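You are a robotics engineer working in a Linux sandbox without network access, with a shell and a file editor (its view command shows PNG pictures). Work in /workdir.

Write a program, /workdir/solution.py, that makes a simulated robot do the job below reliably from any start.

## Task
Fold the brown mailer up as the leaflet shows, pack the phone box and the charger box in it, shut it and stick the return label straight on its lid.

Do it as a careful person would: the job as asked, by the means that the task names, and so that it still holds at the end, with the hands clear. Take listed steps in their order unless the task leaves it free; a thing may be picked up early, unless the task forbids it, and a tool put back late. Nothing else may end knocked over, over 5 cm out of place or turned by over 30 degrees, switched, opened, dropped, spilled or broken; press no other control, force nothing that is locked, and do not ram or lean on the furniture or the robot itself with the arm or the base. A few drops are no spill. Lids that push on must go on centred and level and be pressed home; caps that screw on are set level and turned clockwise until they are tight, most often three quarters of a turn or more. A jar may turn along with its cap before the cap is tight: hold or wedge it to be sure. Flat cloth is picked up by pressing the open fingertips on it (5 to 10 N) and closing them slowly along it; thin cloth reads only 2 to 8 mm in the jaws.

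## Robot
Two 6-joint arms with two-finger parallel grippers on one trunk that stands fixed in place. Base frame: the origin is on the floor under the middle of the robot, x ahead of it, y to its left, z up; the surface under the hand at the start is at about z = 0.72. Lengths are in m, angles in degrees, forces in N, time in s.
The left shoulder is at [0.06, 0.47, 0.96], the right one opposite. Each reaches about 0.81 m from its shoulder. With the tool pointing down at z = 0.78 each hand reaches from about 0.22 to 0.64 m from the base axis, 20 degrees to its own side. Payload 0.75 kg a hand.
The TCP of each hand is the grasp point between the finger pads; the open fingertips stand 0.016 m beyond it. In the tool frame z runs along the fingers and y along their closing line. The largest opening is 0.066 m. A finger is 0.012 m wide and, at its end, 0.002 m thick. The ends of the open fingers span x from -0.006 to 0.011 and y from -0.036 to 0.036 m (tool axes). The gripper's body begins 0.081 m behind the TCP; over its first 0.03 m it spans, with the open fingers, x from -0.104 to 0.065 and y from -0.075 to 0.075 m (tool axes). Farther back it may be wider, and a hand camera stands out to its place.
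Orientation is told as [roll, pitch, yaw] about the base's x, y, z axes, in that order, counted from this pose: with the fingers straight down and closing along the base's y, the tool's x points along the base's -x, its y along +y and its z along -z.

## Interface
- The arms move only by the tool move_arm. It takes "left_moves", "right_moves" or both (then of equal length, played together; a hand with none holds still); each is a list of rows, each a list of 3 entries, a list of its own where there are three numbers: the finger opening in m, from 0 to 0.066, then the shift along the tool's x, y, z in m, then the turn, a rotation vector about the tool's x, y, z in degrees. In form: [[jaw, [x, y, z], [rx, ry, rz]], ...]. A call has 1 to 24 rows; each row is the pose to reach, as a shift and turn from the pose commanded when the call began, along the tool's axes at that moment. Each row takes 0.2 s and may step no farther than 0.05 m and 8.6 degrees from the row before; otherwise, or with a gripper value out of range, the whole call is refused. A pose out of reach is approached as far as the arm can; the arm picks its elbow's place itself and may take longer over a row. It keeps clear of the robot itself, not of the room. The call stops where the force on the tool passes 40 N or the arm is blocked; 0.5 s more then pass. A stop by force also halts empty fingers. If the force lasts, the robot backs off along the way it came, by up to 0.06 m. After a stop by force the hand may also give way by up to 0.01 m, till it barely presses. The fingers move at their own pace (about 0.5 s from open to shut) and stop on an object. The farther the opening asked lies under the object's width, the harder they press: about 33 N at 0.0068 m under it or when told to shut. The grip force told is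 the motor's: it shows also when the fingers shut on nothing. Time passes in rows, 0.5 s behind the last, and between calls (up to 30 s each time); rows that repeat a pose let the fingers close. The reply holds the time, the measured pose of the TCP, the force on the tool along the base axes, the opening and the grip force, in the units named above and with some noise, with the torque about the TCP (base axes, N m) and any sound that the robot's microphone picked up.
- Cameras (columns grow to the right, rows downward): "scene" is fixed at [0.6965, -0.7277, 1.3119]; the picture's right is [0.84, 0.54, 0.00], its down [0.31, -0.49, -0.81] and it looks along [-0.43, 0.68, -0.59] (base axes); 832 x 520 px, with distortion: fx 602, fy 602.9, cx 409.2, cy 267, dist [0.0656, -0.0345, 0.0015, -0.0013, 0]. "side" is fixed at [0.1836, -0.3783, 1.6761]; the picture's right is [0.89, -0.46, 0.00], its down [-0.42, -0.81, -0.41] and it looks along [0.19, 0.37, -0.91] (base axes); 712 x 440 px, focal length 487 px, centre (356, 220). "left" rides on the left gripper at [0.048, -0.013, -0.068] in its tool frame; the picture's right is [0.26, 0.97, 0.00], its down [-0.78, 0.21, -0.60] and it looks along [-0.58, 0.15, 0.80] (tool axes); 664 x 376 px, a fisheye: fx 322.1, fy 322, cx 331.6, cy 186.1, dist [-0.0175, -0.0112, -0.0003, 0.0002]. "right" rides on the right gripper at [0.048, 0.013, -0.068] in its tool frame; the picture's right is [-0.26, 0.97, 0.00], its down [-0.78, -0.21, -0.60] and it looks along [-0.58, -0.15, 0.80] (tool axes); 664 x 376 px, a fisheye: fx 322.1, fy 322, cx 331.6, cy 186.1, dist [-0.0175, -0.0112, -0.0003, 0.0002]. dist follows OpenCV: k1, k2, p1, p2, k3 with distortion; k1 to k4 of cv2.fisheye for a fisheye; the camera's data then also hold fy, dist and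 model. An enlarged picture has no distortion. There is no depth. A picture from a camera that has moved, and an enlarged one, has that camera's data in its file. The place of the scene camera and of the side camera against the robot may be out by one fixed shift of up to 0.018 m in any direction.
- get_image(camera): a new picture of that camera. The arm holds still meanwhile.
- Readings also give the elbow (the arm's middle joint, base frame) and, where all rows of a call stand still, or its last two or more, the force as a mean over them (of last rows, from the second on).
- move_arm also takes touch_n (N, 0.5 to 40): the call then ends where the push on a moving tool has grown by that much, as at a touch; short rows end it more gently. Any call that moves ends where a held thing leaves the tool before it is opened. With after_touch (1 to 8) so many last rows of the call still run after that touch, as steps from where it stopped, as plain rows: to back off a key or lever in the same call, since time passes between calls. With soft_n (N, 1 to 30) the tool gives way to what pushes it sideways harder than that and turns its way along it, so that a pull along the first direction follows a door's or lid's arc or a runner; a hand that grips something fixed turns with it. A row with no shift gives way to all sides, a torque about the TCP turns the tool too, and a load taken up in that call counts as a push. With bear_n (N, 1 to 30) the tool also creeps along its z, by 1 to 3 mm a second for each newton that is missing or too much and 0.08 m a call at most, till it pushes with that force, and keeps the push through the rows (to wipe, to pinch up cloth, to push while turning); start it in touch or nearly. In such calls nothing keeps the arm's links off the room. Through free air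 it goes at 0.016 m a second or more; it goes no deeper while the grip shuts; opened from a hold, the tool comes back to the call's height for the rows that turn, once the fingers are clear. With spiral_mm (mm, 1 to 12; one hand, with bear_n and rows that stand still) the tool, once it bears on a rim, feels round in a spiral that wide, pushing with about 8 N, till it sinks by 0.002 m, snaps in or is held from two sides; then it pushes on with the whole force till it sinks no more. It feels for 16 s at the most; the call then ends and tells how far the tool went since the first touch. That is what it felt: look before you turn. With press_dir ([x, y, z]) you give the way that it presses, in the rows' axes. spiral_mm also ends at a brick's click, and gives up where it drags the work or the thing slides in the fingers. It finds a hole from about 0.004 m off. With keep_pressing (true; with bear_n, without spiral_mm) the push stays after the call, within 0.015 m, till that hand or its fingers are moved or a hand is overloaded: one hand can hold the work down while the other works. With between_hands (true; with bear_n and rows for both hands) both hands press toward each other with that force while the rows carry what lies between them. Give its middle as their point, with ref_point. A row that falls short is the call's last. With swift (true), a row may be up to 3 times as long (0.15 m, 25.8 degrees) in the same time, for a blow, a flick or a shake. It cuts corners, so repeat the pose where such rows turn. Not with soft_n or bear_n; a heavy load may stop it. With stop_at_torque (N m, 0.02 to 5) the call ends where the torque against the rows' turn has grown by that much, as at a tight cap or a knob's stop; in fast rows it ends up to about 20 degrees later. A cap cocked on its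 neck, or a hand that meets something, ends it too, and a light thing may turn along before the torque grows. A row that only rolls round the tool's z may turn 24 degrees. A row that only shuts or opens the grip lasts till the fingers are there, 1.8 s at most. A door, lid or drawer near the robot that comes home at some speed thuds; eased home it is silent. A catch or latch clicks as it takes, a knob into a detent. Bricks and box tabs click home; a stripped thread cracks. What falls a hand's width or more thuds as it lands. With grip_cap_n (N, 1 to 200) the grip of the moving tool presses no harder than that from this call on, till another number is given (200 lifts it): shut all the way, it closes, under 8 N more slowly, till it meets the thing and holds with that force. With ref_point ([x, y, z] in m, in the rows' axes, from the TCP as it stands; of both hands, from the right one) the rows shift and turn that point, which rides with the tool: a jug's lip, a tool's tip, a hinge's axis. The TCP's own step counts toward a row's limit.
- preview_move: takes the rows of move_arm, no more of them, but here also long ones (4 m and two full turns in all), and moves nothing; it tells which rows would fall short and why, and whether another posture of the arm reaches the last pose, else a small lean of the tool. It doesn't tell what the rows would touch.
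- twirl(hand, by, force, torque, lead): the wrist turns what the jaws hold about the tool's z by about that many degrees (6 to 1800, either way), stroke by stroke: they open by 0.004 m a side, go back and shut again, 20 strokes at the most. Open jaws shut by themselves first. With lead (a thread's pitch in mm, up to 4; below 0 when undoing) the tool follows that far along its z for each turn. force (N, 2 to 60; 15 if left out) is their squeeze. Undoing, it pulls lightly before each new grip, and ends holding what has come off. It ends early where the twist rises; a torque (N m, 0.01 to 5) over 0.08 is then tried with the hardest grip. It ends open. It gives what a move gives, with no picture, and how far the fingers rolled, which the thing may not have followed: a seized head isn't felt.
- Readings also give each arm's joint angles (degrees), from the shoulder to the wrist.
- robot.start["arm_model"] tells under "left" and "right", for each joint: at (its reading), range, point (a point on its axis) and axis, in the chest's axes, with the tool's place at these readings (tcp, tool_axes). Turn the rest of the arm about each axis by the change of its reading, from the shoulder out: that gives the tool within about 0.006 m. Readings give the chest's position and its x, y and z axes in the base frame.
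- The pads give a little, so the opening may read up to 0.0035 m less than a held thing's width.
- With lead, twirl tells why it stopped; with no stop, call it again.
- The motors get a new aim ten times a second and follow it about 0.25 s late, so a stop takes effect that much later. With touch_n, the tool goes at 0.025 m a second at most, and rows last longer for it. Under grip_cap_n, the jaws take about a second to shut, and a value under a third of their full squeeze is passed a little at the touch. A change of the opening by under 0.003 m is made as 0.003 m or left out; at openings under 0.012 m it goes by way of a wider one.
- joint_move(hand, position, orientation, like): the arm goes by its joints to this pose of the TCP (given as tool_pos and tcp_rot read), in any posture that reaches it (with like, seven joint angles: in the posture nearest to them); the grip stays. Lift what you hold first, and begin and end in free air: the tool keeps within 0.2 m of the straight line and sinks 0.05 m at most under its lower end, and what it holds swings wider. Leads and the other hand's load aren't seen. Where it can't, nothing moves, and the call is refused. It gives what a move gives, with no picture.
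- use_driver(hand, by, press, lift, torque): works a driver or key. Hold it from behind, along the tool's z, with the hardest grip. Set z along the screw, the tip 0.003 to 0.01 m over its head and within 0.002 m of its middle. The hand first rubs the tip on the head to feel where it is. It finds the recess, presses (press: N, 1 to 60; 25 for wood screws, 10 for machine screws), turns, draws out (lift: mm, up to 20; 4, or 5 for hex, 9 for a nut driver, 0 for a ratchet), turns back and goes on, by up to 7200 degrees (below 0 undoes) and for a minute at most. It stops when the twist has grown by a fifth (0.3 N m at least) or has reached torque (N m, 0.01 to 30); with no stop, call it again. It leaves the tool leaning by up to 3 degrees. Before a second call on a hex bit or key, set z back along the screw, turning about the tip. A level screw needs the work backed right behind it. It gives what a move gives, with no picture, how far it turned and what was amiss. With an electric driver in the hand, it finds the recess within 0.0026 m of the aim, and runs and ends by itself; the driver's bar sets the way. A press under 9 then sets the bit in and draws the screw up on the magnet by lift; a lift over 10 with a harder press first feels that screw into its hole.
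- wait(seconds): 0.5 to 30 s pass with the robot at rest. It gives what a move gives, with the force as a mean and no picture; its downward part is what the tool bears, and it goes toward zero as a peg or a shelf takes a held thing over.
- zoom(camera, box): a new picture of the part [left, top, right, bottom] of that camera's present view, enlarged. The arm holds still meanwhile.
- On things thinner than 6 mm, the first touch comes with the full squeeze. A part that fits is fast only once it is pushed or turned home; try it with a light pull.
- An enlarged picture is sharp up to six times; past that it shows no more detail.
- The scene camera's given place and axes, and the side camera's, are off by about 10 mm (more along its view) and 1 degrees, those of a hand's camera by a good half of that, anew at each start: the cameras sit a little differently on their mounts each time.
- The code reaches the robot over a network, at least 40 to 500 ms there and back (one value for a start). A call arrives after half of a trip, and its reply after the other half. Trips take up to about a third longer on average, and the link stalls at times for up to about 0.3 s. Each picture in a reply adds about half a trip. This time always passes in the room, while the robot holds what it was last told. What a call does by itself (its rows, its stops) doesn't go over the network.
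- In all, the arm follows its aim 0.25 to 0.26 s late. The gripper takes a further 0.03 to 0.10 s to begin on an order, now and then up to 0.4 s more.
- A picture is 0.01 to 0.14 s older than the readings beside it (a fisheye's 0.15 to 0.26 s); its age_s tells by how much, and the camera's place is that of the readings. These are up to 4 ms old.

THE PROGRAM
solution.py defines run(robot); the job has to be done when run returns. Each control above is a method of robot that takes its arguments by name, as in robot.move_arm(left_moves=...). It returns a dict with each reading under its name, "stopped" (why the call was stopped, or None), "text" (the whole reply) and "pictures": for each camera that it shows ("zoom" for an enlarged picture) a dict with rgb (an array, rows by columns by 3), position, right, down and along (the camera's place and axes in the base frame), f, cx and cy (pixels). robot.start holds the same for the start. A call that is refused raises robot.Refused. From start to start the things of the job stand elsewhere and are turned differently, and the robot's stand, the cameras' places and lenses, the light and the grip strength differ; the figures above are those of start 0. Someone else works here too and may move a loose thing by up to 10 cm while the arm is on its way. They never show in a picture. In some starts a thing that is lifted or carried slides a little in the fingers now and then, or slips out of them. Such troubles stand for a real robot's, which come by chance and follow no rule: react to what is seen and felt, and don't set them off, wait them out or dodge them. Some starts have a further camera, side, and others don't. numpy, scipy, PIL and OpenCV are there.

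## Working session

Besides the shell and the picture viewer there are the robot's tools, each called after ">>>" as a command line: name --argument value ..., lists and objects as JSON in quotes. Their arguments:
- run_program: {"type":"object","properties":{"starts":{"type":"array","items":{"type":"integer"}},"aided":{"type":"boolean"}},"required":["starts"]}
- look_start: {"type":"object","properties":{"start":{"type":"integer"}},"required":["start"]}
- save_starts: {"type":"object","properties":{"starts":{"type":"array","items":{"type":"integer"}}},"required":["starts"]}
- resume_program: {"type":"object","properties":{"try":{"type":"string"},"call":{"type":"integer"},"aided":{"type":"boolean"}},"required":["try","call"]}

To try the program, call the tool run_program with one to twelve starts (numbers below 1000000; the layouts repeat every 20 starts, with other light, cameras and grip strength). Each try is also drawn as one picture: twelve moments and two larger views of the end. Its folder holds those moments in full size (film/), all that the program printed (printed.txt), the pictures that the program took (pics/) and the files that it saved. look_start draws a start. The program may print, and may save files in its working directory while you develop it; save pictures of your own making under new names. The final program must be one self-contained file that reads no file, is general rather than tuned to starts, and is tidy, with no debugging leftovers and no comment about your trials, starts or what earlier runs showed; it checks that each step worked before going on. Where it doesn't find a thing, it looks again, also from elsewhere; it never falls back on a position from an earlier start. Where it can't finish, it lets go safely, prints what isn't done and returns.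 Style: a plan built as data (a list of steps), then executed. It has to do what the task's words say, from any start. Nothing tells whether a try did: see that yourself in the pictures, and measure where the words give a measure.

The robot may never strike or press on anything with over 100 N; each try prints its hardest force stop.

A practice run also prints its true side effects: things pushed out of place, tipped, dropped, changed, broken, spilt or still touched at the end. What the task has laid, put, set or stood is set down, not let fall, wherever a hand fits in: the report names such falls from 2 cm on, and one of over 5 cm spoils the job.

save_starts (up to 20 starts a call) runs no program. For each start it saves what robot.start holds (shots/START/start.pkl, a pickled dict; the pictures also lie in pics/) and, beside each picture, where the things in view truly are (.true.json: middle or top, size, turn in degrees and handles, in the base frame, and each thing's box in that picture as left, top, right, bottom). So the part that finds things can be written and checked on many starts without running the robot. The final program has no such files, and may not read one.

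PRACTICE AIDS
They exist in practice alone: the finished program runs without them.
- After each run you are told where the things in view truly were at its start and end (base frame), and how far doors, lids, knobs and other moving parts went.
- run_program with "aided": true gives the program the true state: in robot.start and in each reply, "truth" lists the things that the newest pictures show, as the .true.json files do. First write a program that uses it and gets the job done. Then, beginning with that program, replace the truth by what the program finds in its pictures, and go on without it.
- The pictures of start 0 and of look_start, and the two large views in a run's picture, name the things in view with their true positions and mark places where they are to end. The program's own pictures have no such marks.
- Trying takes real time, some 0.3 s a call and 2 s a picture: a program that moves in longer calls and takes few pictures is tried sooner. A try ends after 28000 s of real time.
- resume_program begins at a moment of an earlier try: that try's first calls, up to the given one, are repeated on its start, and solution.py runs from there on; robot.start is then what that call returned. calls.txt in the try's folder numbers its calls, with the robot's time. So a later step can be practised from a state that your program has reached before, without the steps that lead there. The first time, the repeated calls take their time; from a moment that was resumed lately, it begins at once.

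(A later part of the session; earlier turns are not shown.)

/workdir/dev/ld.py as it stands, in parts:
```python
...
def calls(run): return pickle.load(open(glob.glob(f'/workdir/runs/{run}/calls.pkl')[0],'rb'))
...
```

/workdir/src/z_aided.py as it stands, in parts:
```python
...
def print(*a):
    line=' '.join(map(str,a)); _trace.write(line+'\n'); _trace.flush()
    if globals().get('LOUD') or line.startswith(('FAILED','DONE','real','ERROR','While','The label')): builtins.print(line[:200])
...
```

```bash
cd /workdir/src; cat d_vision.py
```

```text
# ---------------------------------------------------------------- seeing

FIELD = np.array([(0.05, 0.8), (-0.6, 0.6)])        # the ranges of x and y in which things are sought


class View:
    """A picture, the joint angles of the arm that took it, and what its pixels tell."""

    def __init__(self, camera, arm=None):
        self.camera, self.arm, self.q = camera, arm, arm and arm.q
        self.as_read = camera_pose(camera)
        image = cv2.GaussianBlur(np.float32(camera['rgb']), (0, 0), 0.7)
        red, blue, grey = image[..., 0], image[..., 2], image.mean(2)
        warmth = (red - blue) / (red + blue + 10)
        lit = grey > 0.6 * np.percentile(grey, 80)
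        self.warmth = warmth - np.percentile(warmth[lit], 30)
        self.light = grey / np.percentile(grey[lit & (np.abs(self.warmth) < 0.02)], 60)
        dark = np.uint8((self.light < 0.42) & (cv2.blur(self.warmth, (3, 3)) < 0.18))
        dark = cv2.morphologyEx(dark, cv2.MORPH_OPEN, np.ones((7, 7), np.uint8))
        self.clear = np.float32(1 - cv2.dilate(dark, np.ones((5, 5), np.uint8)))    # neither a finger nor the feeder
        brown = np.clip((self.warmth - 0.13) / 0.06, -1, 1) * self.clear
        gaps = cv2.connectedComponents(np.uint8(brown <= 0))[1]
        self.brown = np.where(gaps == np.bincount(gaps[gaps > 0]).argmax(), brown, np.maximum(brown, 0))
        shade = np.log(grey + 12)
        slope = np.hypot(cv2.Sobel(shade, -1, 1, 0), cv2.Sobel(shade, -1, 0, 1)) / 8
        self.edge = (slope / (slope + 0.04) - 0.25) * self.clear

    def pose(self, calibration=None):
        if self.arm is None:
            return self.as_read
        c = self.arm.calibration if calibration is None else calibration
        return self.arm.error(self.q, c) @ self.as_read @ twist(c[:6])

    def cover(self, polygons):
        """The mask of polygons that are given in pixels."""
        mask = np.zeros(self.light.shape, np.uint8)
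        for polygon in polygons:
            cv2.fillPoly(mask, [fixed(polygon)], 1, shift=4)
        return mask

    def traced(self, *groups):
        """How well (weight, segments) groups of lines lie on edges. No pixel counts twice."""
        lines = np.zeros(self.light.shape, np.uint8)
        for weight, segments in groups:
            cv2.polylines(lines, list(fixed(segments)), False, 255 * weight, 1, cv2.LINE_AA, 4)
        return np.vdot(np.float32(lines), self.edge) / 255


def fixed(pixels):
    return np.int32(np.clip(pixels, -2000, 2000) * 16)


def climb(score, x, moves, rounds):
    """Maximise a score by trial moves, which are halved after each round."""
    best = score(x)
    for size in 0.5 ** np.arange(rounds):
        for _ in range(5):
            start = x
            for trial in moves * size:
                for step in (trial, -trial):
                    before = best
                    while (value := score(x + step)) > best:
                        best, x = value, x + step
                    if best > before:
                        break
            if x is start:
                break
            leap = x - start
            while (value := score(x + leap)) > best:
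                best, x = value, x + leap
    return x


class Outline:
    """The outlines of all panels in short segments, and how they look from a camera."""

    ORIGIN = np.array([130, 240])

    def __init__(self):
        self.owners = np.full((420, 480), -1, np.int8)      # the panel at each millimetre of the flat blank
        rings = []
        for k, panel in enumerate(PANELS.values()):
            cv2.fillPoly(self.owners, [np.int32((panel.outline + self.ORIGIN)[:, ::-1] * 16)], k, shift=4)
            rings.append(along(panel.outline, 8, 0))
        self.points, self.normals = (np.vstack(part) for part in zip(*rings))
        counts = [len(points) for points, _ in rings]
        self.panel, self.ends = np.repeat(np.arange(len(rings)), counts), np.cumsum(counts)
        self.next = np.arange(1, len(self.points) + 1)
        self.next[self.ends - 1] = self.ends - counts
        self.middles = (self.points + self.points[self.next]) / 2
        parents = np.array([list(PANELS).index(p.parent) if p.parent else -2 for p in PANELS.values()] + [-2])
        beyond = self.owner(self.middles + 1.5 * self.normals)
        self.crease = (parents[beyond] == self.panel) | (parents[self.panel] == beyond)

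    def owner(self, points):
        i, j = (np.clip(points[..., k] + self.ORIGIN[k] + 0.5, 0, self.owners.shape[k] - 1).astype(int) for k in (0, 1))
        return self.owners[i, j]

    def draw(self, camera, T, frames):
        """The pixels of the outlines, and which segments are in sight, from a camera at T on the mailer."""
        R, t = frames[:, :3, :3], frames[:, :3, 3]
        eyes = np.einsum('kji,kj->ki', R, T[:3, 3] * 1e3 - t)
        sight = eyes[self.panel] - self.points
        face = -np.sign(sight[:, 2] * (sight * self.normals).sum(1)) * CARD / 2
        points = np.einsum('nij,nj->ni', R[self.panel], self.points + face[:, None] * UP) + t[self.panel]
        middles = (points + points[self.next]) / 2
        local = (middles - t[:, None]) @ R
        behind = local[..., 2] * np.sign(eyes[:, 2:]) < -CARD * 0.6
        k, n = np.nonzero(behind)
        hits = local[k, n] + (eyes[k] - local[k, n]) * (local[k, n, 2] / (local[k, n, 2] - eyes[k, 2]))[:, None]
        seen = np.ones(len(points), bool)
        seen[n[self.owner(hits) == k]] = False
        return project(camera, T, points / 1e3), seen

    def match(self, view, T, frames):
        """How well the mailer covers the brown of a view and lies on its edges."""
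        pixels, seen = self.draw(view.camera, T, frames)
        mask = view.cover(np.split(pixels, self.ends[:-1]))
        segments = np.stack([pixels, pixels[self.next]], 1)
        edges = view.traced((0.5, segments[seen & self.crease]), (1, segments[seen & ~self.crease]))
        return cv2.mean(view.brown, mask)[0] * cv2.countNonZero(mask) + 5 * edges, mask


OUTLINE = Outline()
HINGES = list(PANELS)[1:]


class Tracker:
    """Fits the mailer's place and its loose hinges to some views.

    A state is x, y and yaw, followed by the angles of the loose hinges.
    """

    def __init__(self, views, box, angles, expected, loose):
        self.views, self.cameras, self.z = views, [view.pose() for view in views], box[2, 3]
        self.angles, self.loose = angles, loose
        self.before, self.hoped = (np.r_[xy_yaw(box), [state[name] for name in loose]]
                                   for state in (angles, {**angles, **expected}))
        self.moving = [k + 3 for k, name in enumerate(loose) if name in expected]
        self.pairs = [[3 + loose.index(PANELS[name].parent), 3 + k] for k, name in enumerate(loose)
                      if name in expected and PANELS[name].parent in expected]
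        self.stiffness = np.array([0, 0, 0] + [2 if name in expected else 6 for name in loose])

    def unpack(self, x):
        return planar(*x[:3], self.z), {**self.angles, **dict(zip(self.loose, x[3:]))}

    def matches(self, x):
        box, angles = self.unpack(x)
        frames = np.array(list(fold(angles).values()))
        return [OUTLINE.match(view, inv(box) @ T, frames) for view, T in zip(self.views, self.cameras)]

    def score(self, x):
        change = np.minimum(np.abs(x - self.before), np.abs(x - self.hoped))
        return sum(value for value, _ in self.matches(x)) - self.stiffness @ np.minimum(change, 25)

    def misfit(self, x):
        """The share of the card on which the views and the state disagree."""
        wrong = whole = 0
        for view, (_, mask) in zip(self.views, self.matches(x)):
            blobs = cv2.connectedComponents(np.uint8(view.brown > 0) | mask)[1]
            fringe = cv2.dilate(mask, np.ones((41, 41), np.uint8)) > mask
            stray = np.isin(blobs, np.unique(blobs[mask > 0])) & (view.brown > 0) & fringe
            bare = (mask > 0) & (view.brown < 0) & (np.abs(view.warmth) < 0.025) & (view.light < 1.1)
            wrong += cv2.erode(np.uint8(stray | bare), np.ones((4, 4), np.uint8)).sum()
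            whole += (mask * view.clear).sum()
        return wrong / whole if whole > 3000 else 1

    def scan(self, x, indices, values):
        trials = np.tile(x, (len(values) + 1, 1))
        trials[1:, indices] = values
        return max(trials, key=self.score)

    def refine(self, x, slide, bend, rounds):
        axes = np.eye(len(x))
        bends = np.vstack([axes[3:], *(axes[a] - 2 * axes[b] for a, b in self.pairs)]) * bend
        slides = axes[:3] * [[0.001], [0.001], [rad(0.6)]] * slide
        return climb(self.score, x, np.vstack([slides, bends]) if bend else slides, rounds)

    def follow(self, shifts=((0, 0, 0),)):
        """The best state near the known place, or near that place shifted."""
        starts = [self.scan(x, [0, 1, 2], x[:3] + shifts) for x in np.unique([self.hoped, self.before], axis=0)]
        x = max((self.refine(x, 12, 0, 3) for x in starts), key=self.score)
        for pair in self.pairs:
            x = self.scan(x, pair, list(product(range(-5, 110, 15), repeat=2)))
        for k in self.moving:
            x = self.scan(x, k, range(-32, 112, 4))
        return self.refine(x, 2, 4, 3)

    def search(self, x):
        """The best state when any hinge may have moved and the mailer may lie far off."""
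        steps = np.arange(-0.15, 0.151, 0.03)
        x = max(x, self.follow(np.array(list(product(steps, steps, rad([-50, -25, 0, 25, 50]))))), key=self.score)
        for k in range(3, len(x)):
            x = self.scan(x, k, range(-30, 112, 6))
        return self.refine(x, 4, 8, 4)


def overhead(view, images, z, cell):
    """Images of a view, redrawn as from above at a height; NaN where the view shows nothing."""
    x, y = (np.arange(low, high, cell) for low, high in FIELD)
    pixels = project(view.camera, view.pose(), np.stack(np.broadcast_arrays(x[:, None], y, z), -1))
    inside = ((pixels > 1) & (pixels < np.array(view.light.shape[::-1]) - 2)).all(-1)
    return [np.where(inside, sample(image, pixels), np.nan) for image in images]


def find_blank(views):
    """The rough pose of the flat blank, and how much of it the views show."""
    cell, half = 0.004, 80
    brown = sum(np.nan_to_num(overhead(view, [view.brown], TABLE, cell)[0]) for view in views)
    brown = np.pad(np.float32(np.clip(brown, -1, 1)), half)
    found = []
    for yaw in rad(range(-90, 91, 3)):
        mask = np.zeros((2 * half + 1,) * 2, np.uint8)
        for panel in PANELS.values():
            cv2.fillPoly(mask, [fixed((panel.outline @ rz(yaw)[:2, :2].T / 1e3 / cell + half)[:, ::-1])], 1, shift=4)
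        pattern = np.float32(2. * mask - cv2.dilate(mask, np.ones((13, 13), np.uint8)))
        _, peak, _, (j, i) = cv2.minMaxLoc(cv2.matchTemplate(brown, pattern, cv2.TM_CCORR))
        found.append((peak / np.abs(pattern).sum(), *(FIELD[:, 0] + cell * np.array([i, j])), yaw))
    return planar(*max(found)[1:]), max(found)[0]


def free_edges():
    """Points and outward normals on the flat blank's rim and round its slots."""
    points, normals = (np.vstack(part) for part in zip(*(along(panel.outline, 4) for panel in PANELS.values())))
    free = np.all([OUTLINE.owner(points + gap * normals) < 0 for gap in (1.6, 3.5)], 0)
    holes, outward = (np.vstack(part) for part in zip(*(along(slot, 4) for slot in SLOTS)))
    return (np.r_[points[free], holes] + CARD * UP) / 1e3, np.r_[normals[free], -outward]


FREE_EDGES = free_edges()


def sight_blank(view, box):
    """The pose of a hand's camera on the flat blank, from the blank's edges; None if they do not fit."""
    image = np.float32(view.camera['rgb'])
    brown = cv2.GaussianBlur(image[..., 0] - image[..., 2], (0, 0), 0.8)
    (points, normals), start, x = FREE_EDGES, inv(box) @ view.pose(), np.zeros(6)

    def pixels(x, shift=0):
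        return project(view.camera, start @ twist(x), points + shift)

    def errors(x):
        return np.r_[((pixels(x) - edge) * out).sum(1)[good], x / np.repeat([0.02, 0.1], 3)]

    def across(channel, origin, steps):
        return sample(channel, origin[:, None] + np.multiply.outer(steps, out).swapaxes(0, 1))

    for radius in (40, 25, 15, 8, 5, 3, 3):
        here = pixels(x)
        out = (pixels(x, np.cross(normals, UP) / 1e3) - here)[:, ::-1] * (1, -1)
        out *= (np.sign(((pixels(x, normals / 1e3) - here) * out).sum(1)) / norm(out, axis=1))[:, None]
        steps = np.arange(-radius, radius + 0.1, 0.5)
        drop = across(brown, here, steps - 0.5) - across(brown, here, steps + 0.5)
        k = np.argmax((drop * (1 - 0.3 * np.abs(steps) / radius))[:, 1:-1], 1)
        a, b, c = (drop[np.arange(len(k)), k + i] for i in range(3))
        edge = here + out * (steps[k + 1] + 0.25 * np.clip((c - a) / np.maximum(2 * b - a - c, 1e-3), -1, 1))[:, None]
        light = across(view.light, edge, [-3, 2, 3, 4, 6])
        good = ((b > 5) & (light[:, 1:].max(1) > 0.55 * light[:, 0]) & (across(brown, edge, [-3])[:, 0] > 20)
                & ((edge > 4) & (edge < np.array(brown.shape[::-1]) - 5)).all(1))
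        if good.sum() < 10:
            return None
        x = least_squares(errors, x, loss='cauchy', f_scale=max(0.5, radius / 5), max_nfev=10,
                          x_scale=np.repeat([0.01, 0.05], 3)).x
    misses = np.abs(errors(x)[:-6])
    return start @ twist(x) if (misses < 1).sum() > 80 and np.median(misses) < 0.5 else None


def rectangle(length, width, middle=0):
    return np.array([(1, 1), (-1, 1), (-1, -1), (1, -1)]) * (length / 2, width / 2) + (middle, 0)


# A thing's top shows marks: rectangles (mm) that are lighter, darker or bluer than what is round them.
# The first one is sought first. A mark with a depth takes in the sides of the thing, too.
Mark = namedtuple('Mark', 'quality weight outline depth')
MARKS = {'phone': (Mark('blue', 0.4, rectangle(37, 37, -38), 0), Mark('light', 0.6, rectangle(132, 58), 0)),
         'charger': (Mark('blue', 1, rectangle(56, 40), 0.018),),
         'label': (Mark('light', 0.85, rectangle(80, 60), 0), Mark('dark', 0.15, rectangle(17, 44, -22.5), 0)),
         'stuck label': (Mark('pale', 1, rectangle(80, 60), 0),)}
SIZES = {'phone': (0.132, 0.058, 0.018), 'charger': (0.056, 0.04, 0.018), 'label': (0.08, 0.06, 0.075)}


def spot(view, name, z, middle, radius):
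    """Seek a thing's top at a height, within a radius of a point. Returns a likeness (up to 1) and its pose."""
    cell, eye, marks = 0.00125, view.pose()[:3, 3], MARKS[name]
    warmth, light, clear = overhead(view, [view.warmth, view.light, view.clear], z, cell)
    shade = np.log(np.maximum(light, 0.3)) / 0.07
    qualities = {'blue': np.clip(-warmth, 0, 0.2) / 0.025, 'pale': np.clip(-warmth, -0.2, 0) / 0.025,
                 'light': shade, 'dark': -shade}
    rims = [along(mark.outline, 9) for mark in marks]

    def at(image, xy):
        return sample(image, ((xy - FIELD[:, 0]) / cell)[..., ::-1])

    def likeness(places, yaw, gaps):
        total = 0
        for mark, rim in zip(marks, rims):
            points, normals = (part[:, :2] @ rz(yaw)[:2, :2].T / 1e3 for part in rim)
            points = places[:, None] + points
            toward = (eye[:2] - points) * mark.depth / (eye[2] - z + mark.depth)
            points += toward * ((toward * normals).sum(-1, keepdims=True) > 0)
            for gap in gaps:
                contrast = at(qualities[mark.quality], points - gap * normals) - at(qualities[mark.quality], points + gap * normals)
                contrast *= at(clear, points - (gap + 3) * normals)
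                total += mark.weight * np.nan_to_num(contrast / (np.abs(contrast) + 1)).mean(1) / len(gaps)
        return total

    steps = np.arange(-radius, radius, 0.005)
    seeds = np.stack(np.meshgrid(steps, steps), -1) + middle[:2]
    seeds = seeds[(at(warmth, seeds) < -0.08) if marks[0].quality == 'blue' else (at(warmth, seeds) < 0.1) & (at(light, seeds) > 0.55)]
    if not len(seeds):
        return 0, None
    found = []
    for yaw in rad(range(0, 360, 10)):
        places = seeds - rz(yaw)[:2, :2] @ marks[0].outline.mean(0) / 1e3
        values = likeness(places, yaw, (5,))
        found.append((values.max(), *places[values.argmax()], yaw))
    fits = [climb(lambda x: likeness(x[None, :2], x[2], (1.2, 3))[0], np.array(guess[1:]), np.diag([0.002, 0.002, 0.04]), 5)
            for guess in sorted(found)[-4:]]
    value, *place = max((likeness(x[None, :2], x[2], (3,))[0], *x) for x in fits)
    return value, planar(*place, z)


def best_spot(views, *arguments):
    return max((spot(view, *arguments) for view in views), key=lambda found: found[0])
```

```bash
cd /workdir; cat dev/ld.py; cat dev/sheet.py; grep -n "seen\|slide\|slid" runs/097_start41/trace.txt | head -40; python3 dev/sheet.py 097_start41 2 664 "[67,68,69,70,71,72]"
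```

```text
import sys,os,pickle,glob,json
sys.path.insert(0,'/workdir/dev')
from sheet import load,sheet
for _f in 'a_math b_arms c_model d_vision e_calib f_strokes g_room h_job'.split(): exec(compile(open(f'/workdir/src/{_f}.py').read(),_f,'exec'))
np.set_printoptions(precision=3,suppress=True,linewidth=170)
def calls(run): return pickle.load(open(glob.glob(f'/workdir/runs/{run}/calls.pkl')[0],'rb'))
def ck(run,i): return pickle.load(open(glob.glob(f'/workdir/runs/{run}/ck{i:02d}.pkl')[0],'rb'))
def tips(run,t0,t1,i,sides=(1,-1)):
    st=ck(run,i); arms={s:Arm(n) for s,n in ((1,'left'),(-1,'right')) if s in sides}
    for s in arms: arms[s].calibration=st['cal'][s]
    for n,name,tag,kw,r in calls(run):
        if t0<=r['time']<=t1:
            out=''
            for s,a in arms.items():
                a.update(r); out+=f" {a.name[0]} {(apply(inv(st['job']['box'])@a.pose(),TIP)*1e3).round(1)} F{np.round(r[a.name+'_contact_force'])} w{a.width*1e3:.1f}"
            print(n,round(r['time']),out)
import sys,pickle,glob,numpy as np,cv2
def load(run): return pickle.load(open(glob.glob(f'/workdir/runs/{int(run):03d}_*/log.pkl')[0] if '_' not in str(run) else f'/workdir/runs/{run}/log.pkl','rb'))
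def sheet(ims,cols,w,out='/workdir/pics/t.png'):
    ims=[cv2.resize(i,(w,int(w*ims[0].shape[0]/ims[0].shape[1])),interpolation=cv2.INTER_AREA) for i in ims]
    while len(ims)%cols: ims.append(np.zeros_like(ims[0]))
    cv2.imwrite(out,np.vstack([np.hstack(ims[i:i+cols]) for i in range(0,len(ims),cols)])[...,::-1])
if __name__=='__main__':
    L=load(sys.argv[1])
    if len(sys.argv)==2:
        print(' | '.join(f"{i}:{'LR'[e['side']<0]}{'*' if e.get('look') else ''} {e['t']:.0f}" for i,e in enumerate(L)))
    else:
        ims=[]
        for i in eval(sys.argv[4]):
            im=L[i]['c']['rgb'].copy(); cv2.putText(im,f"{i} {'LR'[L[i]['side']<0]} {L[i]['t']:.0f}",(5,25),0,0.8,(255,255,0),2); ims.append(im)
        sheet(ims,int(sys.argv[2]),int(sys.argv[3]))
5:    seen charger [0.354 0.219] -22.0
6:    seen phone [0.543 0.196] -97.0
9:    seen label [ 0.369 -0.361] 23.0
19:    slide charger [0.353 0.224] [-0.12 -0.  ]
20:    seen charger [0.235 0.218] -21.0
21:    slid, off by [ 6. -5.]
70:    seen phone [0.586 0.224] -6.0
73:    seen phone [0.543 0.19 ] -97.0
77:    seen phone [0.586 0.224] -6.0
80:    seen phone [0.543 0.19 ] -97.0
84:    seen phone [0.586 0.225] -5.0
87:    seen phone [0.543 0.191] -97.0
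91:    seen phone [0.586 0.225] -5.0
94:    seen phone [0.543 0.191] -97.0
98:    seen phone [0.586 0.225] -5.0
101:    seen phone [0.543 0.191] -97.0
```

View /workdir/pics/t.png

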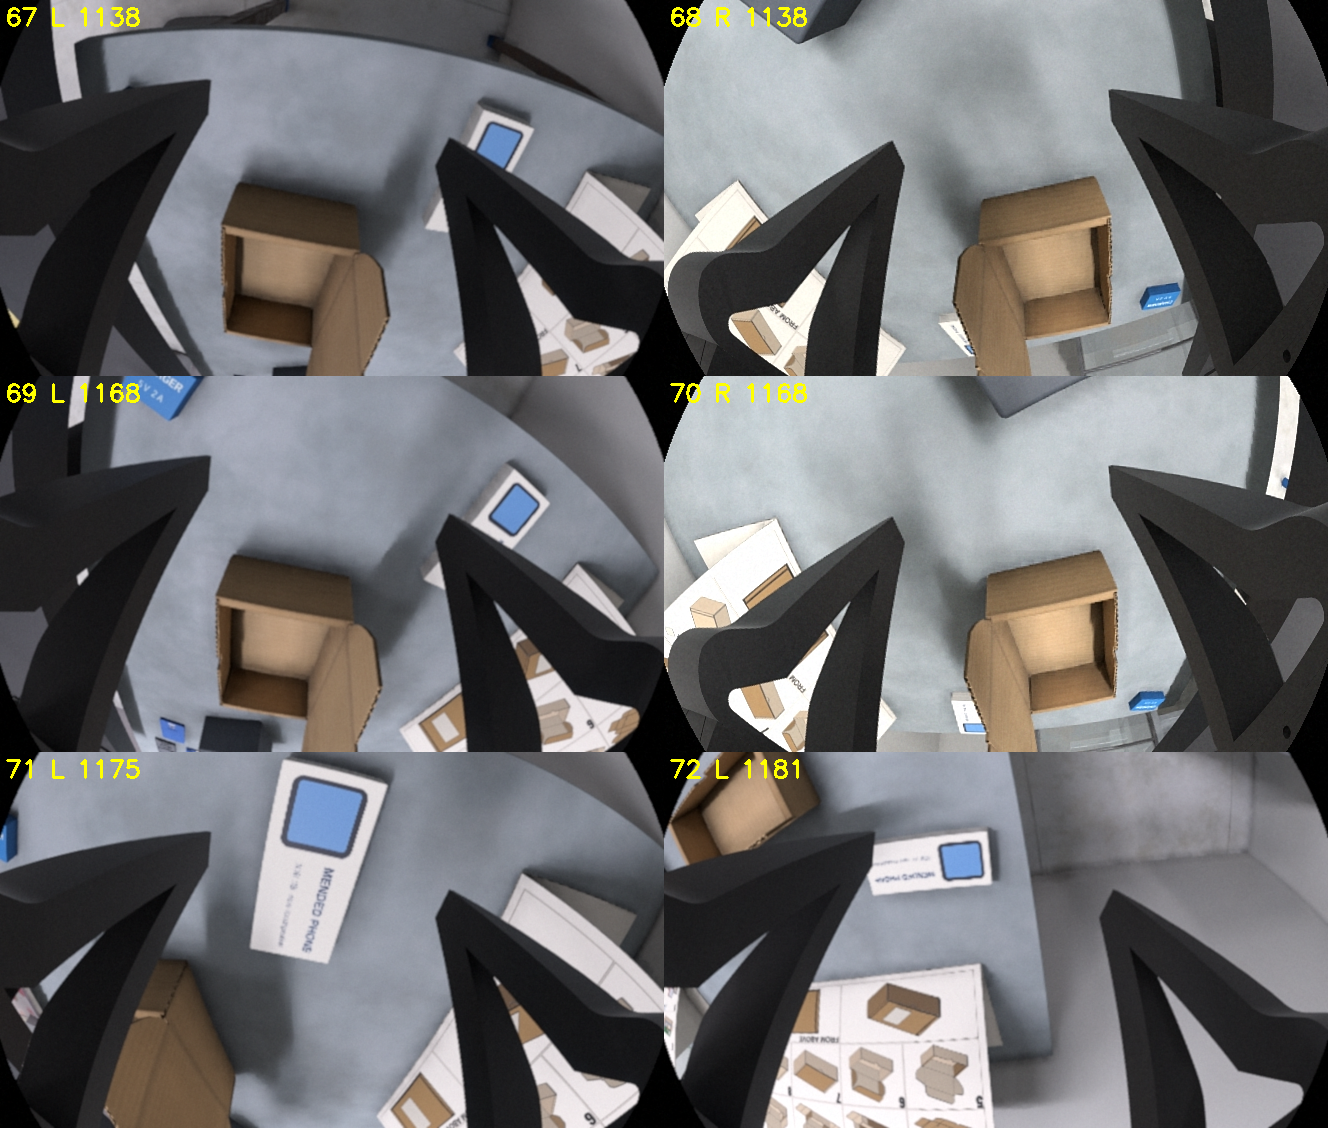

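```bash
cd /workdir; grep -n "^18" -A22 runs/097_start57/trace.txt | cut -c1-200; python3 - <<'E'
exec(open('dev/ld.py').read())
for n,name,tag,kw,r in calls('097_start57'):
    if 865<=n<=915:
        print(n,name,round(r['time']),r['right_tool_pos'],np.round(r['right_joint angles']).astype(int),r['right_gripper_width'],'| L',r['left_tool_pos'], kw.get('like') and np.round(kw['like']).astype(int))
E
grep -n "joint_move" runs/097_start57/calls.txt | tail -30 | cut -c1-260
```

```text
108:18 stick the label on @849
109-  1468s #93  | moved [0 0] 0 
110-    in box: stuck label 0.32 [-80. -56.] -81.7
111-    skew None
112-  plan 29 opt0 [ 0.405 -0.01 ] 8 tow=0 gap 99 margin 6 lee 13 things 2
113-  1511s #96  | moved [ 0 -3] 2 
114-  plan 4 opt0 [ 0.405 -0.013] 10 tow=None gap 99 margin 7 lee 13 things 2
115-   refused joint_move it found no way there; nothing moved
116-   refused joint_move it found no way there; nothing moved
117-   refused joint_move it found no way there; nothing moved
118-   refused joint_move it found no way there; nothing moved
119-   refused joint_move it found no way there; nothing moved
120-   refused joint_move it found no way there; nothing moved
121-While trying to stick the label on: the label cannot be brought to the lid
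122-    at [('stick_label', 2067), ('lay_label', 2063)] call 901 t 1534 #98
123-  1543s #100  | moved [0 0] 0 
124-  1547s #102  | moved [0 0] 0 
125-    in box: stuck label 0.32 [-81. -55.] -58.6
126-    skew None
127-    hold [0. 0. 0.] [0. 0. 0.]
128-  1627s #112  | moved [0 0] 0 
129-    in box: stuck label 0.31 [-77. -65.] -79.6
130-    skew None
865 move_arm 1486 [0.4421, -0.2727, 0.9699] [ 28  16   0  86  -2  78 -75] 0.034 | L [0.427, 0.0746, 0.7768] None
866 joint_move 1488 [0.4197, -0.2246, 0.8825] [ 24  19   0 103  28  56 -53] 0.034 | L [0.427, 0.0744, 0.7768] [ 24  19   0 103  29  56 -52]
867 move_arm 1490 [0.3505, -0.1502, 0.7789] [ 38  29   0 112  40  34 -54] 0.034 | L [0.4269, 0.0741, 0.7768] None
868 move_arm 1491 [0.3508, -0.1492, 0.7796] [ 38  29   0 111  40  35 -54] 0.034 | L [0.4269, 0.074, 0.7768] None
869 move_arm 1493 [0.3635, -0.1322, 0.7804] [ 39  32   0 106  38  36 -50] 0.034 | L [0.4269, 0.0738, 0.7767] None
870 move_arm 1496 [0.3762, -0.1171, 0.7816] [ 39  33   0 102  38  37 -45] 0.0346 | L [0.4339, 0.0844, 0.7764] None
871 move_arm 1497 [0.3704, -0.1166, 0.7802] [ 40  34   0 102  36  37 -45] 0.034 | L [0.4366, 0.0883, 0.7753] None
872 move_arm 1498 [0.3704, -0.1166, 0.7802] [ 40  34   0 102  36  37 -45] 0.034 | L [0.4504, 0.1074, 0.7749] None
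873 move_arm 1500 [0.3704, -0.1165, 0.7801] [ 40  34   0 102  36  37 -45] 0.034 | L [0.3629, 0.184, 0.8758] None
874 move_arm 1502 [0.3554, -0.1333, 0.7801] [ 40  31   0 108  38  35 -49] 0.0338 | L [0.3622, 0.1846, 0.8757] None
875 move_arm 1504 [0.4216, -0.2128, 0.8793] [ 25  20   0 101  28  55 -48] 0.0338 | L [0.3619, 0.1847, 0.8757] None
876 move_arm 1505 [0.4215, -0.2129, 0.8796] [ 25  20   0 101  28  55 -48] 0.0338 | L [0.3613, 0.1846, 0.8765] None
877 joint_move 1507 [0.4218, -0.2128, 0.8797] [ 25  21   0 101  28  55 -48] 0.0338 | L [0.373, 0.2352, 0.8976] [ 39  12   0 105  -5  61 -46]
878 move_arm 1508 [0.424, -0.2127, 0.8798] [ 25  21   0 101  28  55 -48] 0.0659 | L [0.3733, 0.2352, 0.8978] None
879 joint_move 1509 [0.4446, -0.2615, 0.9036] [ 29  21   0  92  -1  68 -72] 0.0659 | L [0.3734, 0.235, 0.8979] [ 30  21   0  92  -1  68 -72]
880 wait 1511 [0.4453, -0.2625, 0.9042] [ 29  21   0  92  -1  68 -73] 0.0659 | L [0.3735, 0.2349, 0.898] None
883 move_arm 1513 [0.4433, -0.2586, 0.9046] [ 30  21   0  92  -2  68 -73] 0.0278 | L [0.3741, 0.2344, 0.8983] None
884 joint_move 1516 [0.3189, -0.3614, 0.8865] [ 22 -17   0 167  -4 -25  87] 0.0278 | L [0.3743, 0.2341, 0.8984] [ 21 -18   0 168  -5 -26  88]
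885 move_arm 1518 [0.3135, -0.3648, 0.8037] [ 21  23   0 169  -3 -66  86] 0.0278 | L [0.3744, 0.2339, 0.8984] None
886 move_arm 1520 [0.3137, -0.3608, 0.8086] [ 21  22   0 169  -4 -66  86] 0.0278 | L [0.3742, 0.2339, 0.8988] None
887 move_arm 1521 [0.3119, -0.3623, 0.8051] [ 22  22   0 169  -2 -66  86] 0.0278 | L [0.3742, 0.2339, 0.8988] None
888 move_arm 1522 [0.3136, -0.3632, 0.8074] [ 20  22   0 169  -4 -66  86] 0.0278 | L [0.3743, 0.2338, 0.8988] None
889 move_arm 1524 [0.3383, -0.3528, 0.8081] [ 21  20   0 164  -3 -60  86] 0.0278 | L [0.3743, 0.2337, 0.8988] None
890 move_arm 1525 [0.3377, -0.3524, 0.8054] [ 22  21   0 164  -2 -59  86] 0.0278 | L [0.3743, 0.2336, 0.8988] None
891 move_arm 1527 [0.3367, -0.3512, 0.8057] [ 22  21   0 164  -3 -59  86] 0.0028 | L [0.3743, 0.2335, 0.8988] None
892 move_arm 1528 [0.3366, -0.3518, 0.8325] [ 22  10   0 165  -3 -49  87] 0.0 | L [0.3743, 0.2334, 0.8988] None
893 move_arm 1530 [0.3401, -0.353, 0.8999] [ 22 -16   0 163  -4 -22  88] 0.0 | L [0.3744, 0.2334, 0.8988] None
895 move_arm 1532 [0.3408, -0.4395, 0.9699] [ -14  -35    0  156 -106  -30  171] 0.0 | L [0.3745, 0.2333, 0.8985] None
899 move_arm 1534 [0.3411, -0.522, 1.034] [ -41  -32    0  141 -121  -58  174] 0.0 | L [0.3745, 0.2332, 0.8985] None
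902 wait 1535 [0.3409, -0.5223, 1.0347] [ -41  -32    0  140 -122  -59  174] 0.0 | L [0.3745, 0.2332, 0.8984] None
905 joint_move 1537 [0.341, -0.5224, 1.035] [ -41  -32    0  140 -122  -59  174] 0.0 | L [0.3663, 0.229, 0.8937] [ 40  12   0 106  -5  60 -42]
906 move_arm 1538 [0.3409, -0.5222, 1.0349] [ -41  -32    0  140 -122  -59  173] 0.0656 | L [0.366, 0.2291, 0.8937] None
907 joint_move 1542 [0.4541, -0.2609, 0.9044] [ 29  22   0  89  -2  69 -76] 0.0656 | L [0.3657, 0.2292, 0.8938] [ 29  22   0  89  -1  69 -76]
908 wait 1543 [0.4541, -0.2607, 0.9045] [ 29  22   0  89  -2  69 -76] 0.0656 | L [0.3656, 0.2292, 0.8939] None
911 joint_move 1545 [0.4543, -0.2605, 0.9046] [ 29  22   0  89  -2  69 -76] 0.0656 | L [0.3654, 0.2292, 0.8939] [ 40  12   0 106  -5  60 -42]
912 joint_move 1546 [0.4543, -0.2604, 0.9046] [ 29  22   0  89  -2  69 -76] 0.0656 | L [0.3653, 0.2293, 0.894] [ 29  22   0  89  -1  69 -76]
913 wait 1547 [0.4543, -0.2603, 0.9046] [ 29  22   0  89  -2  69 -76] 0.0656 | L [0.3652, 0.2293, 0.894] None
920:920 1563.0 s joint_move
923:923 1566.7 s joint_move
926:926 1570.5 s joint_move
929:929 1574.5 s joint_move
932:932 1578.6 s joint_move
934:934 1582.1 s joint_move
936:936 1585.8 s joint_move
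946:946 1601.7 s joint_move
957:957 1621.8 s joint_move
959:959 1625.5 s joint_move
966:966 1630.4 s joint_move
967:967 1631.3 s joint_move
971:971 1634.0 s joint_move
972:972 1634.9 s joint_move
976:976 1638.5 s joint_move
977:977 1640.2 s joint_move
980:980 1644.0 s joint_move
983:983 1647.8 s joint_move
986:986 1651.9 s joint_move
989:989 1655.8 s joint_move
992:992 1659.8 s joint_move
995:995 1663.7 s joint_move
998:998 1668.1 s joint_move
1000:1000 1671.7 s joint_move
1003:1003 1676.2 s joint_move
1013:1013 1692.3 s joint_move
1025:1025 1713.7 s joint_move
1027:1027 1717.5 s joint_move
1034:1034 1722.7 s joint_move
1035:1035 1723.6 s joint_move
```

```bash
cd /workdir/src; cat g_room.py
```

```text
# ---------------------------------------------------------------- room for the strokes

# Solids of the hand, from (x0, x1, y0, y1) at one distance behind the fingertips to the next.
FINGER = (((-2.5, 7.5, 0, 2), 0), ((-9, 14, 1.5, 11.5), 25), ((-22, 25, 4.5, 31), 75), ((-22, 25, 6, 41), 97))
HAND_BODY = ((((-20, 20, -73, 73), 95), ((-20, 20, -73, 73), 115)),
             (((-32, 32, -32, 32), 115), ((-32, 32, -32, 32), 240)),
             (((-110, -60, -22, 22), 110), ((-110, -25, -22, 22), 155)),
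             (((35, 65, -30, 30), 82), ((25, 65, -30, 30), 115)))
PLATFORM_X, PLATFORM_TOP = 0.186, 134       # the robot's own stand
FAR_X = 0.625                               # the work stays on this side of the leaflets
RIGHT_Y = -0.27                             # and on this side of the bench's right part
CARD_ALLOWANCE = 10                         # the card may come this much nearer to a thing than a hand
CELL, CELLS = 5, 241
Bounds = namedtuple('Bounds', 'right left near')     # within these the table is known to be there and free


def skin(sections, step=9):
    """Points on the surface of a solid, in the tool frame (mm)."""
    points = []
    for (a, near), (b, far) in zip(sections, sections[1:]):
        for t in np.linspace(0, 1, int((far - near) / step) + 2):
            x0, x1, y0, y1 = np.add(a, t * np.subtract(b, a))
            corners = np.array([(x0, y0), (x1, y0), (x1, y1), (x0, y1)])
            ring = np.r_[along(corners, step)[0], np.c_[corners, np.zeros(4)]]
            points.append(ring + [0, 0, 16 - near - t * (far - near)])
    return np.vstack(points)


FINGER_SKIN, BODY_SKIN = skin(FINGER), np.vstack([skin(part) for part in HAND_BODY])


def hand_points(T, jaw):
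    finger = FINGER_SKIN + [0, jaw / 2, 0]
    return apply(T, np.vstack([finger, finger * [1, -1, 1], BODY_SKIN]) / 1e3)


def card_points(angles):
    frames = fold(angles)
    return np.vstack([apply(frames[name], along(panel.outline, 3.5)[0]) for name, panel in PANELS.items()])


class Thing(namedtuple('Thing', 'pose size')):
    """A block: the pose of its top's middle, and its length, width and height."""

    def rim(self):
        outline = apply(self.pose, along(rectangle(*self.size[:2]), 0.012, 0)[0])
        return np.r_[outline, self.pose[None, :3, 3]][:, :2]

    def height(self):
        return (self.pose[2, 3] - TABLE) * 1e3


class Sweep:
    """The space that a stroke takes up, in the mailer's frame, and the arms' ways through it."""

    def __init__(self, stroke, side, *shapes):
        self.card = np.vstack([np.zeros((0, 3))] + [card_points(angles) for angles in shapes])
        self.legs, points, commanded = [], [np.zeros((0, 3))], []
        for hand in (1, -1):
            last = None
            for who, verb, ways, options in stroke:
                if hand * side not in who:
                    continue
                if verb == 'turn' or not self.legs:
                    last = None
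                    self.legs.append((hand, options.get('flip', False), []))
                for way in ways:
                    T = way.pose(hand)
                    count = int(max(np.divide(apart(last[0], T), (0.012, 8)))) + 1 if last else 1
                    for t in np.arange(1, count + 1) / count:
                        at, jaw = (blend(last[0], T, t), last[1] + t * (way.jaw - last[1])) if last else (T, way.jaw)
                        points.append(hand_points(at, jaw) * 1e3)
                        commanded.append(points[-1] + UP * way.push[2])
                        if t == 1 or round(t * count) % 3 == 0:
                            self.legs[-1][2].append(at)
                    last = T, way.jaw
        self.points, self.maps = np.vstack(points), {}
        everything = np.r_[self.card, self.points]
        raised = np.vstack(commanded + [self.card[self.card[:, 2] > 70] + (CARD_ALLOWANCE, 0, 0)])
        self.hulls = [cv2.convexHull(np.float32(np.r_[p[p[:, 2] < height, :2], [[0, 0]]]))[:, 0]
                      for p, height in ((raised, PLATFORM_TOP), (everything, 80), (everything, 18))]

    def distances(self, height):
        """A map of the distance (mm) to the nearest swept point below a height."""
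        height = round(height)
        if height not in self.maps:
            maps = []
            for points in (self.card, self.points):
                cells = np.clip(points[points[:, 2] < height, :2] / CELL + CELLS / 2, 0, CELLS - 1).astype(int)
                taken = np.zeros((CELLS, CELLS), np.uint8)
                taken[cells[:, 0], cells[:, 1]] = 1
                taken = cv2.morphologyEx(taken, cv2.MORPH_CLOSE, np.ones((3, 3), np.uint8))
                for outline in cv2.findContours(taken, cv2.RETR_EXTERNAL, cv2.CHAIN_APPROX_SIMPLE)[0]:
                    cv2.fillPoly(taken, [outline], 1)
                outside, inside = (cv2.distanceTransform(m, cv2.DIST_L2, 5) for m in (1 - taken, taken))
                maps.append((np.minimum(outside, CELLS) - inside - 0.5) * CELL)
            self.maps[height] = np.minimum(maps[0] + CARD_ALLOWANCE, maps[1])
        return self.maps[height]

    def clearance(self, places, things):
        """The gap (mm) to the nearest thing for each place (x, y, yaw) of the mailer."""
        x, y, c, s = places[:, :1], places[:, 1:2], np.cos(places[:, 2:]), np.sin(places[:, 2:])
        gap = np.full(len(places), 99.)
        for thing in things:
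            dx, dy = thing.rim()[:, 0] - x, thing.rim()[:, 1] - y
            u, v = (np.clip(w * 1e3 / CELL + CELLS / 2, 0, CELLS - 1).astype(int)
                    for w in (c * dx + s * dy, c * dy - s * dx))
            gap = np.minimum(gap, self.distances(thing.height() + 9)[u, v].min(1))
        return gap

    def margins(self, places, bounds):
        """The gaps (mm) left to the robot's stand, to the far limit, and to the right and left bounds."""
        def extent(hull, axis):
            yaw = places[:, 2:] - axis * np.pi / 2
            return places[:, axis, None] * 1e3 + np.cos(yaw) * hull[:, 0] - np.sin(yaw) * hull[:, 1]

        return np.c_[extent(self.hulls[0], 0).min(1) - PLATFORM_X * 1e3, FAR_X * 1e3 - extent(self.hulls[1], 0).max(1),
                     extent(self.hulls[2], 1).min(1) - bounds.right * 1e3, (bounds.left - places[:, 1]) * 1e3 - 110]

    def leeway(self, place, arms):
        """The least leeway (degrees) of the arms' joints with the mailer at this place."""
        box, least = planar(*place), 99
        for hand, flip, poses in self.legs:
            q = postures(hand, box @ poses[0])[flip]
            to_read = inv(arms[hand].error(q)) @ box
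            for T in poses:
                q = ik(hand, to_read @ T, q)
                least = min(least, leeway(q))
            if least < -5:
                break
        return least


PLACES = np.array([(x, y, rad(yaw)) for x in np.arange(0.27, 0.451, 0.005)
                   for y in np.arange(-0.16, 0.241, 0.01) for yaw in range(-24, 25, 4)])
SHIFTS = np.array(list(product(np.arange(-0.26, 0.2, 0.01), np.arange(-0.08, 0.12, 0.01), [0])))
Choice = namedtuple('Choice', 'cost option place tow')


def span(places, place):
    """How far places lie from another, in mm, a degree counting as two."""
    return norm((places - place) * (1e3, 1e3, 2 * deg(1)), axis=-1)


def shortfall(value, wanted):
    """A cost that begins where a margin is less than wanted, and rises steeply once none is left."""
    return np.maximum(wanted - value, 0) + 10 * np.maximum(-value, 0)


class Planner:
    """Chooses where on the table the mailer lies for a stroke, and how it is towed there."""

    def __init__(self, arms, things, bounds, errand=None):
        """errand holds the points that a hand passes when it fetches something."""
        self.arms, self.things, self.bounds = arms, things, bounds
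        self.errand = None if errand is None else cKDTree(errand)

    def crowding(self, sweep, places):
        return (2 * shortfall(sweep.clearance(places, self.things), 22)
                + shortfall(sweep.margins(places, self.bounds), 6) @ (3, 1, 1, 1))

    def strain(self, sweep, place):
        cost = 4 * shortfall(sweep.leeway(place, self.arms), 7)
        if self.errand:
            cost += 3 * shortfall(self.errand.query(apply(planar(*place), sweep.card / 1e3))[0].min() * 1e3 - 8, 18)
        return cost

    def cost(self, sweep, place, ideal):
        return self.crowding(sweep, place[None])[0] + self.strain(sweep, place) + 0.15 * span(place, ideal)

    def tow(self, tows, start, end):
        """The cost and the index of the best way to tow the mailer from start to end."""
        path = np.linspace(start, end, 8)
        costs = []
        for sweep in tows:
            margins = sweep.margins(path, self.bounds)
            gaps = np.c_[sweep.clearance(path, self.things) - 12, margins[:, 1:]]
            costs.append(3 * np.maximum(np.minimum(gaps[0], 0) - gaps.min(0), 0).sum()
                         + 3 * shortfall(margins[:, 0].min(), 2)
                         + 4 * shortfall(min(sweep.leeway(place, self.arms) for place in (start, end)), 3))
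            if costs[-1] == 0:
                break
        return min(costs), int(np.argmin(costs))

    def best(self, sweeps, tows, now, ideal, fee, handicap):
        """The cheapest choice of a sweep, a place and, if need be, a tow.

        A tow costs a fee, and each sweep a handicap more than the one before.
        """
        best = min(Choice(self.cost(sweep, now, ideal) + handicap * k, k, now, None) for k, sweep in enumerate(sweeps))
        travel = 0.15 * span(PLACES, ideal) + 0.04 * span(PLACES, now) + fee
        for k, sweep in enumerate(sweeps):
            costs = self.crowding(sweep, PLACES) + travel + handicap * k
            tried = []
            for i in np.argsort(costs):
                if costs[i] >= best.cost or len(tried) > 400:
                    break
                if any(span(PLACES[i], place) < min(excess / 4, 30) for place, excess in tried):
                    continue
                cost = costs[i] + self.strain(sweep, PLACES[i])
                if cost < best.cost:
                    extra, tow = self.tow(tows, now, PLACES[i])
                    cost += extra
                    if cost < best.cost:
                        best = Choice(cost, k, PLACES[i], tow)
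                tried.append((PLACES[i], cost - best.cost))
        return best

    def parking(self, thing, lying, now, needs):
        """The cost and the shift that take a thing clear of some (sweep, place) needs, past the mailer as it lies."""
        x, y = thing.pose[0, 3] + SHIFTS[:, 0], thing.rim()[:, 1].max() + SHIFTS[:, 1]
        fine = (x >= self.bounds.near) & (x <= max(thing.pose[0, 3], 0.58)) & (y <= self.bounds.left + 0.002)
        others = cKDTree(np.vstack([other.rim() for other in self.things]))
        wanted = min(lying.clearance(now[None], [thing])[0], CARD_ALLOWANCE + 6)
        for t in np.linspace(0.1, 1, 10):
            fine &= lying.clearance(now - t * SHIFTS, [thing]) >= wanted
            fine &= others.query(thing.rim() + t * SHIFTS[:, None, :2])[0].min(1) > 0.01 + 0.025 * (t == 1)
        gap = np.min([sweep.clearance(place - SHIFTS, [thing]) for sweep, place in needs], 0)
        costs = np.where(fine, shortfall(gap, 22) + 0.5 * shortfall(gap, 40) + 60 * norm(SHIFTS, axis=1), np.inf)
        return costs.min(), SHIFTS[costs.argmin()]
```

```bash
cd /workdir; python3 - <<'E'
exec(open('dev/ld.py').read())
for d in sorted(glob.glob('runs/09[2-7]_*')):
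    run=os.path.basename(d)
    try: C=calls(run)
    except Exception as e: continue
    prev=None; out=[]
    for n,name,tag,kw,r in C:
        if tag.startswith('stick') and name=='joint_move' and kw['hand']=='right' and prev is not None and prev['right_gripper_width']<0.003:
            out.append(f"{np.round(prev['right_joint angles']).astype(int)[[0,1,3,4,5,6]]}->{np.round(r['right_joint angles']).astype(int)[[0,1,3,4,5,6]]} dt{r['time']-prev['time']:.1f}")
        prev=r
    tr=open(d+'/trace.txt').read()
    if '18 stick' in tr:
        seg=tr[tr.index('18 stick'):]
        print(run,seg.count('refused'),out[:1],[l.strip() for l in seg.split('\n') if 'hold' in l or 'skew' in l and 'None' not in l][:2])
E
```

```text
095_start21 0 ['[-27  17 144  80  77 -55]->[ 49  23 117 162  26 -47] dt2.8'] ['hold [45.  0. 10.] [43.4 -0.9  6.8]', 'skew 4.808309214516555']
095_start24 0 ['[  56   17  125  -82   59 -131]->[  69   33   89  -65   47 -166] dt1.6'] ['hold [0. 0. 0.] [-0.6  4.3 -2.8]', 'skew -2.7809862195676374']
095_start25 0 ['[  54    9  140  -92   55 -126]->[  67   31   92  -65   48 -166] dt1.9'] ['hold [0. 0. 0.] [-0.4  4.3 -3.8]', 'skew 2.0405633073037563']
095_start27 0 ['[  34   12  143 -160   45  -98]->[  70   34   87  -61   59 -162] dt2.8'] ['hold [0. 0. 0.] [-0.3 -1.1 -3.8]', 'skew 1.6029569315587082']
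095_start29 0 ['[  48   19  130 -101   58 -127]->[  65   29   98  -71   41 -169] dt1.7'] ['hold [0. 0. 0.] [-0.9  0.8 -2.5]', 'skew -3.1352110243458355']
095_start30 0 ['[  58   16  128  -87   60 -129]->[  70   34   89  -68   55 -161] dt1.7'] ['hold [0. 0. 0.] [-1.4  3.1 -2.4]', 'skew 1.5839431511263626']
095_start31 0 ['[  55   24  120  -96   59 -129]->[  71   36   85  -64   58 -163] dt1.6'] ['hold [0. 0. 0.] [ 0.  -0.4 -2.5]', 'skew 2.10802842443681']
096_start32 0 ['[  51    8  140  -95   53 -125]->[  70   34   89  -66   53 -163] dt1.9'] ['hold [0. 0. 0.] [ 0.   3.  -4.4]', 'skew -0.8597174827760057']
096_start33 0 ['[  4  18 147 100  75 -42]->[ 51  38 104 129  47 -24] dt1.7'] ['hold [75.   0.  16.7] [75.   0.  16.7]', 'skew 1.4539440146984646']
096_start35 2 ['[ -3  -4 142 127  35 -52]->[ 26  -2 107   0  75  30] dt3.9'] ['hold [0. 0. 0.] [-1.3  1.6 -1.4]', 'skew 2.0945073220022294']
096_start36 1 ['[  52   27  114 -106   51 -132]->[  70   33   88  -63   57 -164] dt2.0'] ['hold [0. 0. 0.] [ 0.9  3.  -2.3]', 'skew 2.2783100780887082']
096_start39 0 ['[  59   12  128  -70   63 -137]->[  69   30   94  -69   48 -165] dt1.6'] ['hold [0. 0. 0.] [ 0.   2.4 -3.7]', 'skew 2.545915590261643']
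096_start43 0 ['[  49    3  149 -132   38 -111]->[  69   32   89  -63   53 -160] dt2.4'] ['hold [0. 0. 0.] [-0.1  2.1 -3.8]', 'skew 2.2245064584301133']
096_start46 0 ['[  58   14  131 -108   42 -125]->[  70   36   82  -62   51 -166] dt2.2'] ['hold [0. 0. 0.] [-1.   4.8 -3.9]', 'skew 2.3402825172239545']
096_start48 0 ['[  7   9 151 134  54 -70]->[  65   26  107  -89   31 -148] dt5.7'] ['hold [15.   0.   3.3] [25.4 -5.7 -4.1]', 'skew 1.3349302342661247']
096_start54 0 ['[ -3  20 152  89  81 -52]->[32 50 81 88 78  0] dt2.5'] ['hold [90.  0. 20.] [90.6 -0.4 19.9]', 'skew 2.2808458245277734']
097_start42 0 ['[  58   18  118  -61   67 -142]->[  66   26  102  -67   45 -164] dt1.3'] ['hold [0. 0. 0.] [-2.1  2.3 -1.3]', 'skew 1.5432394487826855']
097_start50 0 ['[  57   16  128  -88   60 -129]->[  70   35   87  -67   56 -161] dt1.8'] ['hold [0. 0. 0.] [-2.3  2.1 -5.9]', 'skew 1.0515486632993145']
097_start53 0 ['[  4  17 149 100  75 -43]->[ 51  36 106 130  48 -25] dt1.7'] ['hold [75.   0.  16.7] [77.4 -1.8 15.6]', 'skew 5.03521102434587']
097_start57 6 ['[ 29  19  82  -2  80 -76]->[  67   29   97  -71   45 -167] dt2.2'] ['hold [0. 0. 0.] [0. 0. 0.]', 'hold [0. 0. 0.] [0. 0. 0.]']
097_start58 0 ['[  32  -12  160 -130   32 -119]->[  65   25  104  -77   38 -163] dt1.9'] ['hold [0. 0. 0.] [ 0.   2.6 -1.2]', 'skew 2.8894358291241247']
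097_start59 0 ['[  59   12  128  -70   63 -136]->[  70   32   91  -68   48 -167] dt1.8'] ['hold [0. 0. 0.] [ 0.4  1.8 -4.5]', 'skew 1.905352282957864']
097_start60 0 ['[  34  -11  158 -115   37 -125]->[  69   33   89  -64   56 -162] dt2.2'] ['hold [0. 0. 0.] [-0.3 -0.2 -2.6]', 'skew -1.6921119706030368']
097_start68 1 ['[-14  -7 147  99  53 -43]->[  62   10  115  -77   34 -161] dt4.8'] ['hold [15.   0.   3.3] [14.2 -1.1  0.6]', 'skew -1.4597174827760142']
097_start80 0 ['[  36  -11  158 -114   37 -125]->[  71   39   76  -58   68 -162] dt2.4'] ['hold [0. 0. 0.] [ 0.3 -0.8 -4.8]', 'skew 1.7459155902616175']
```

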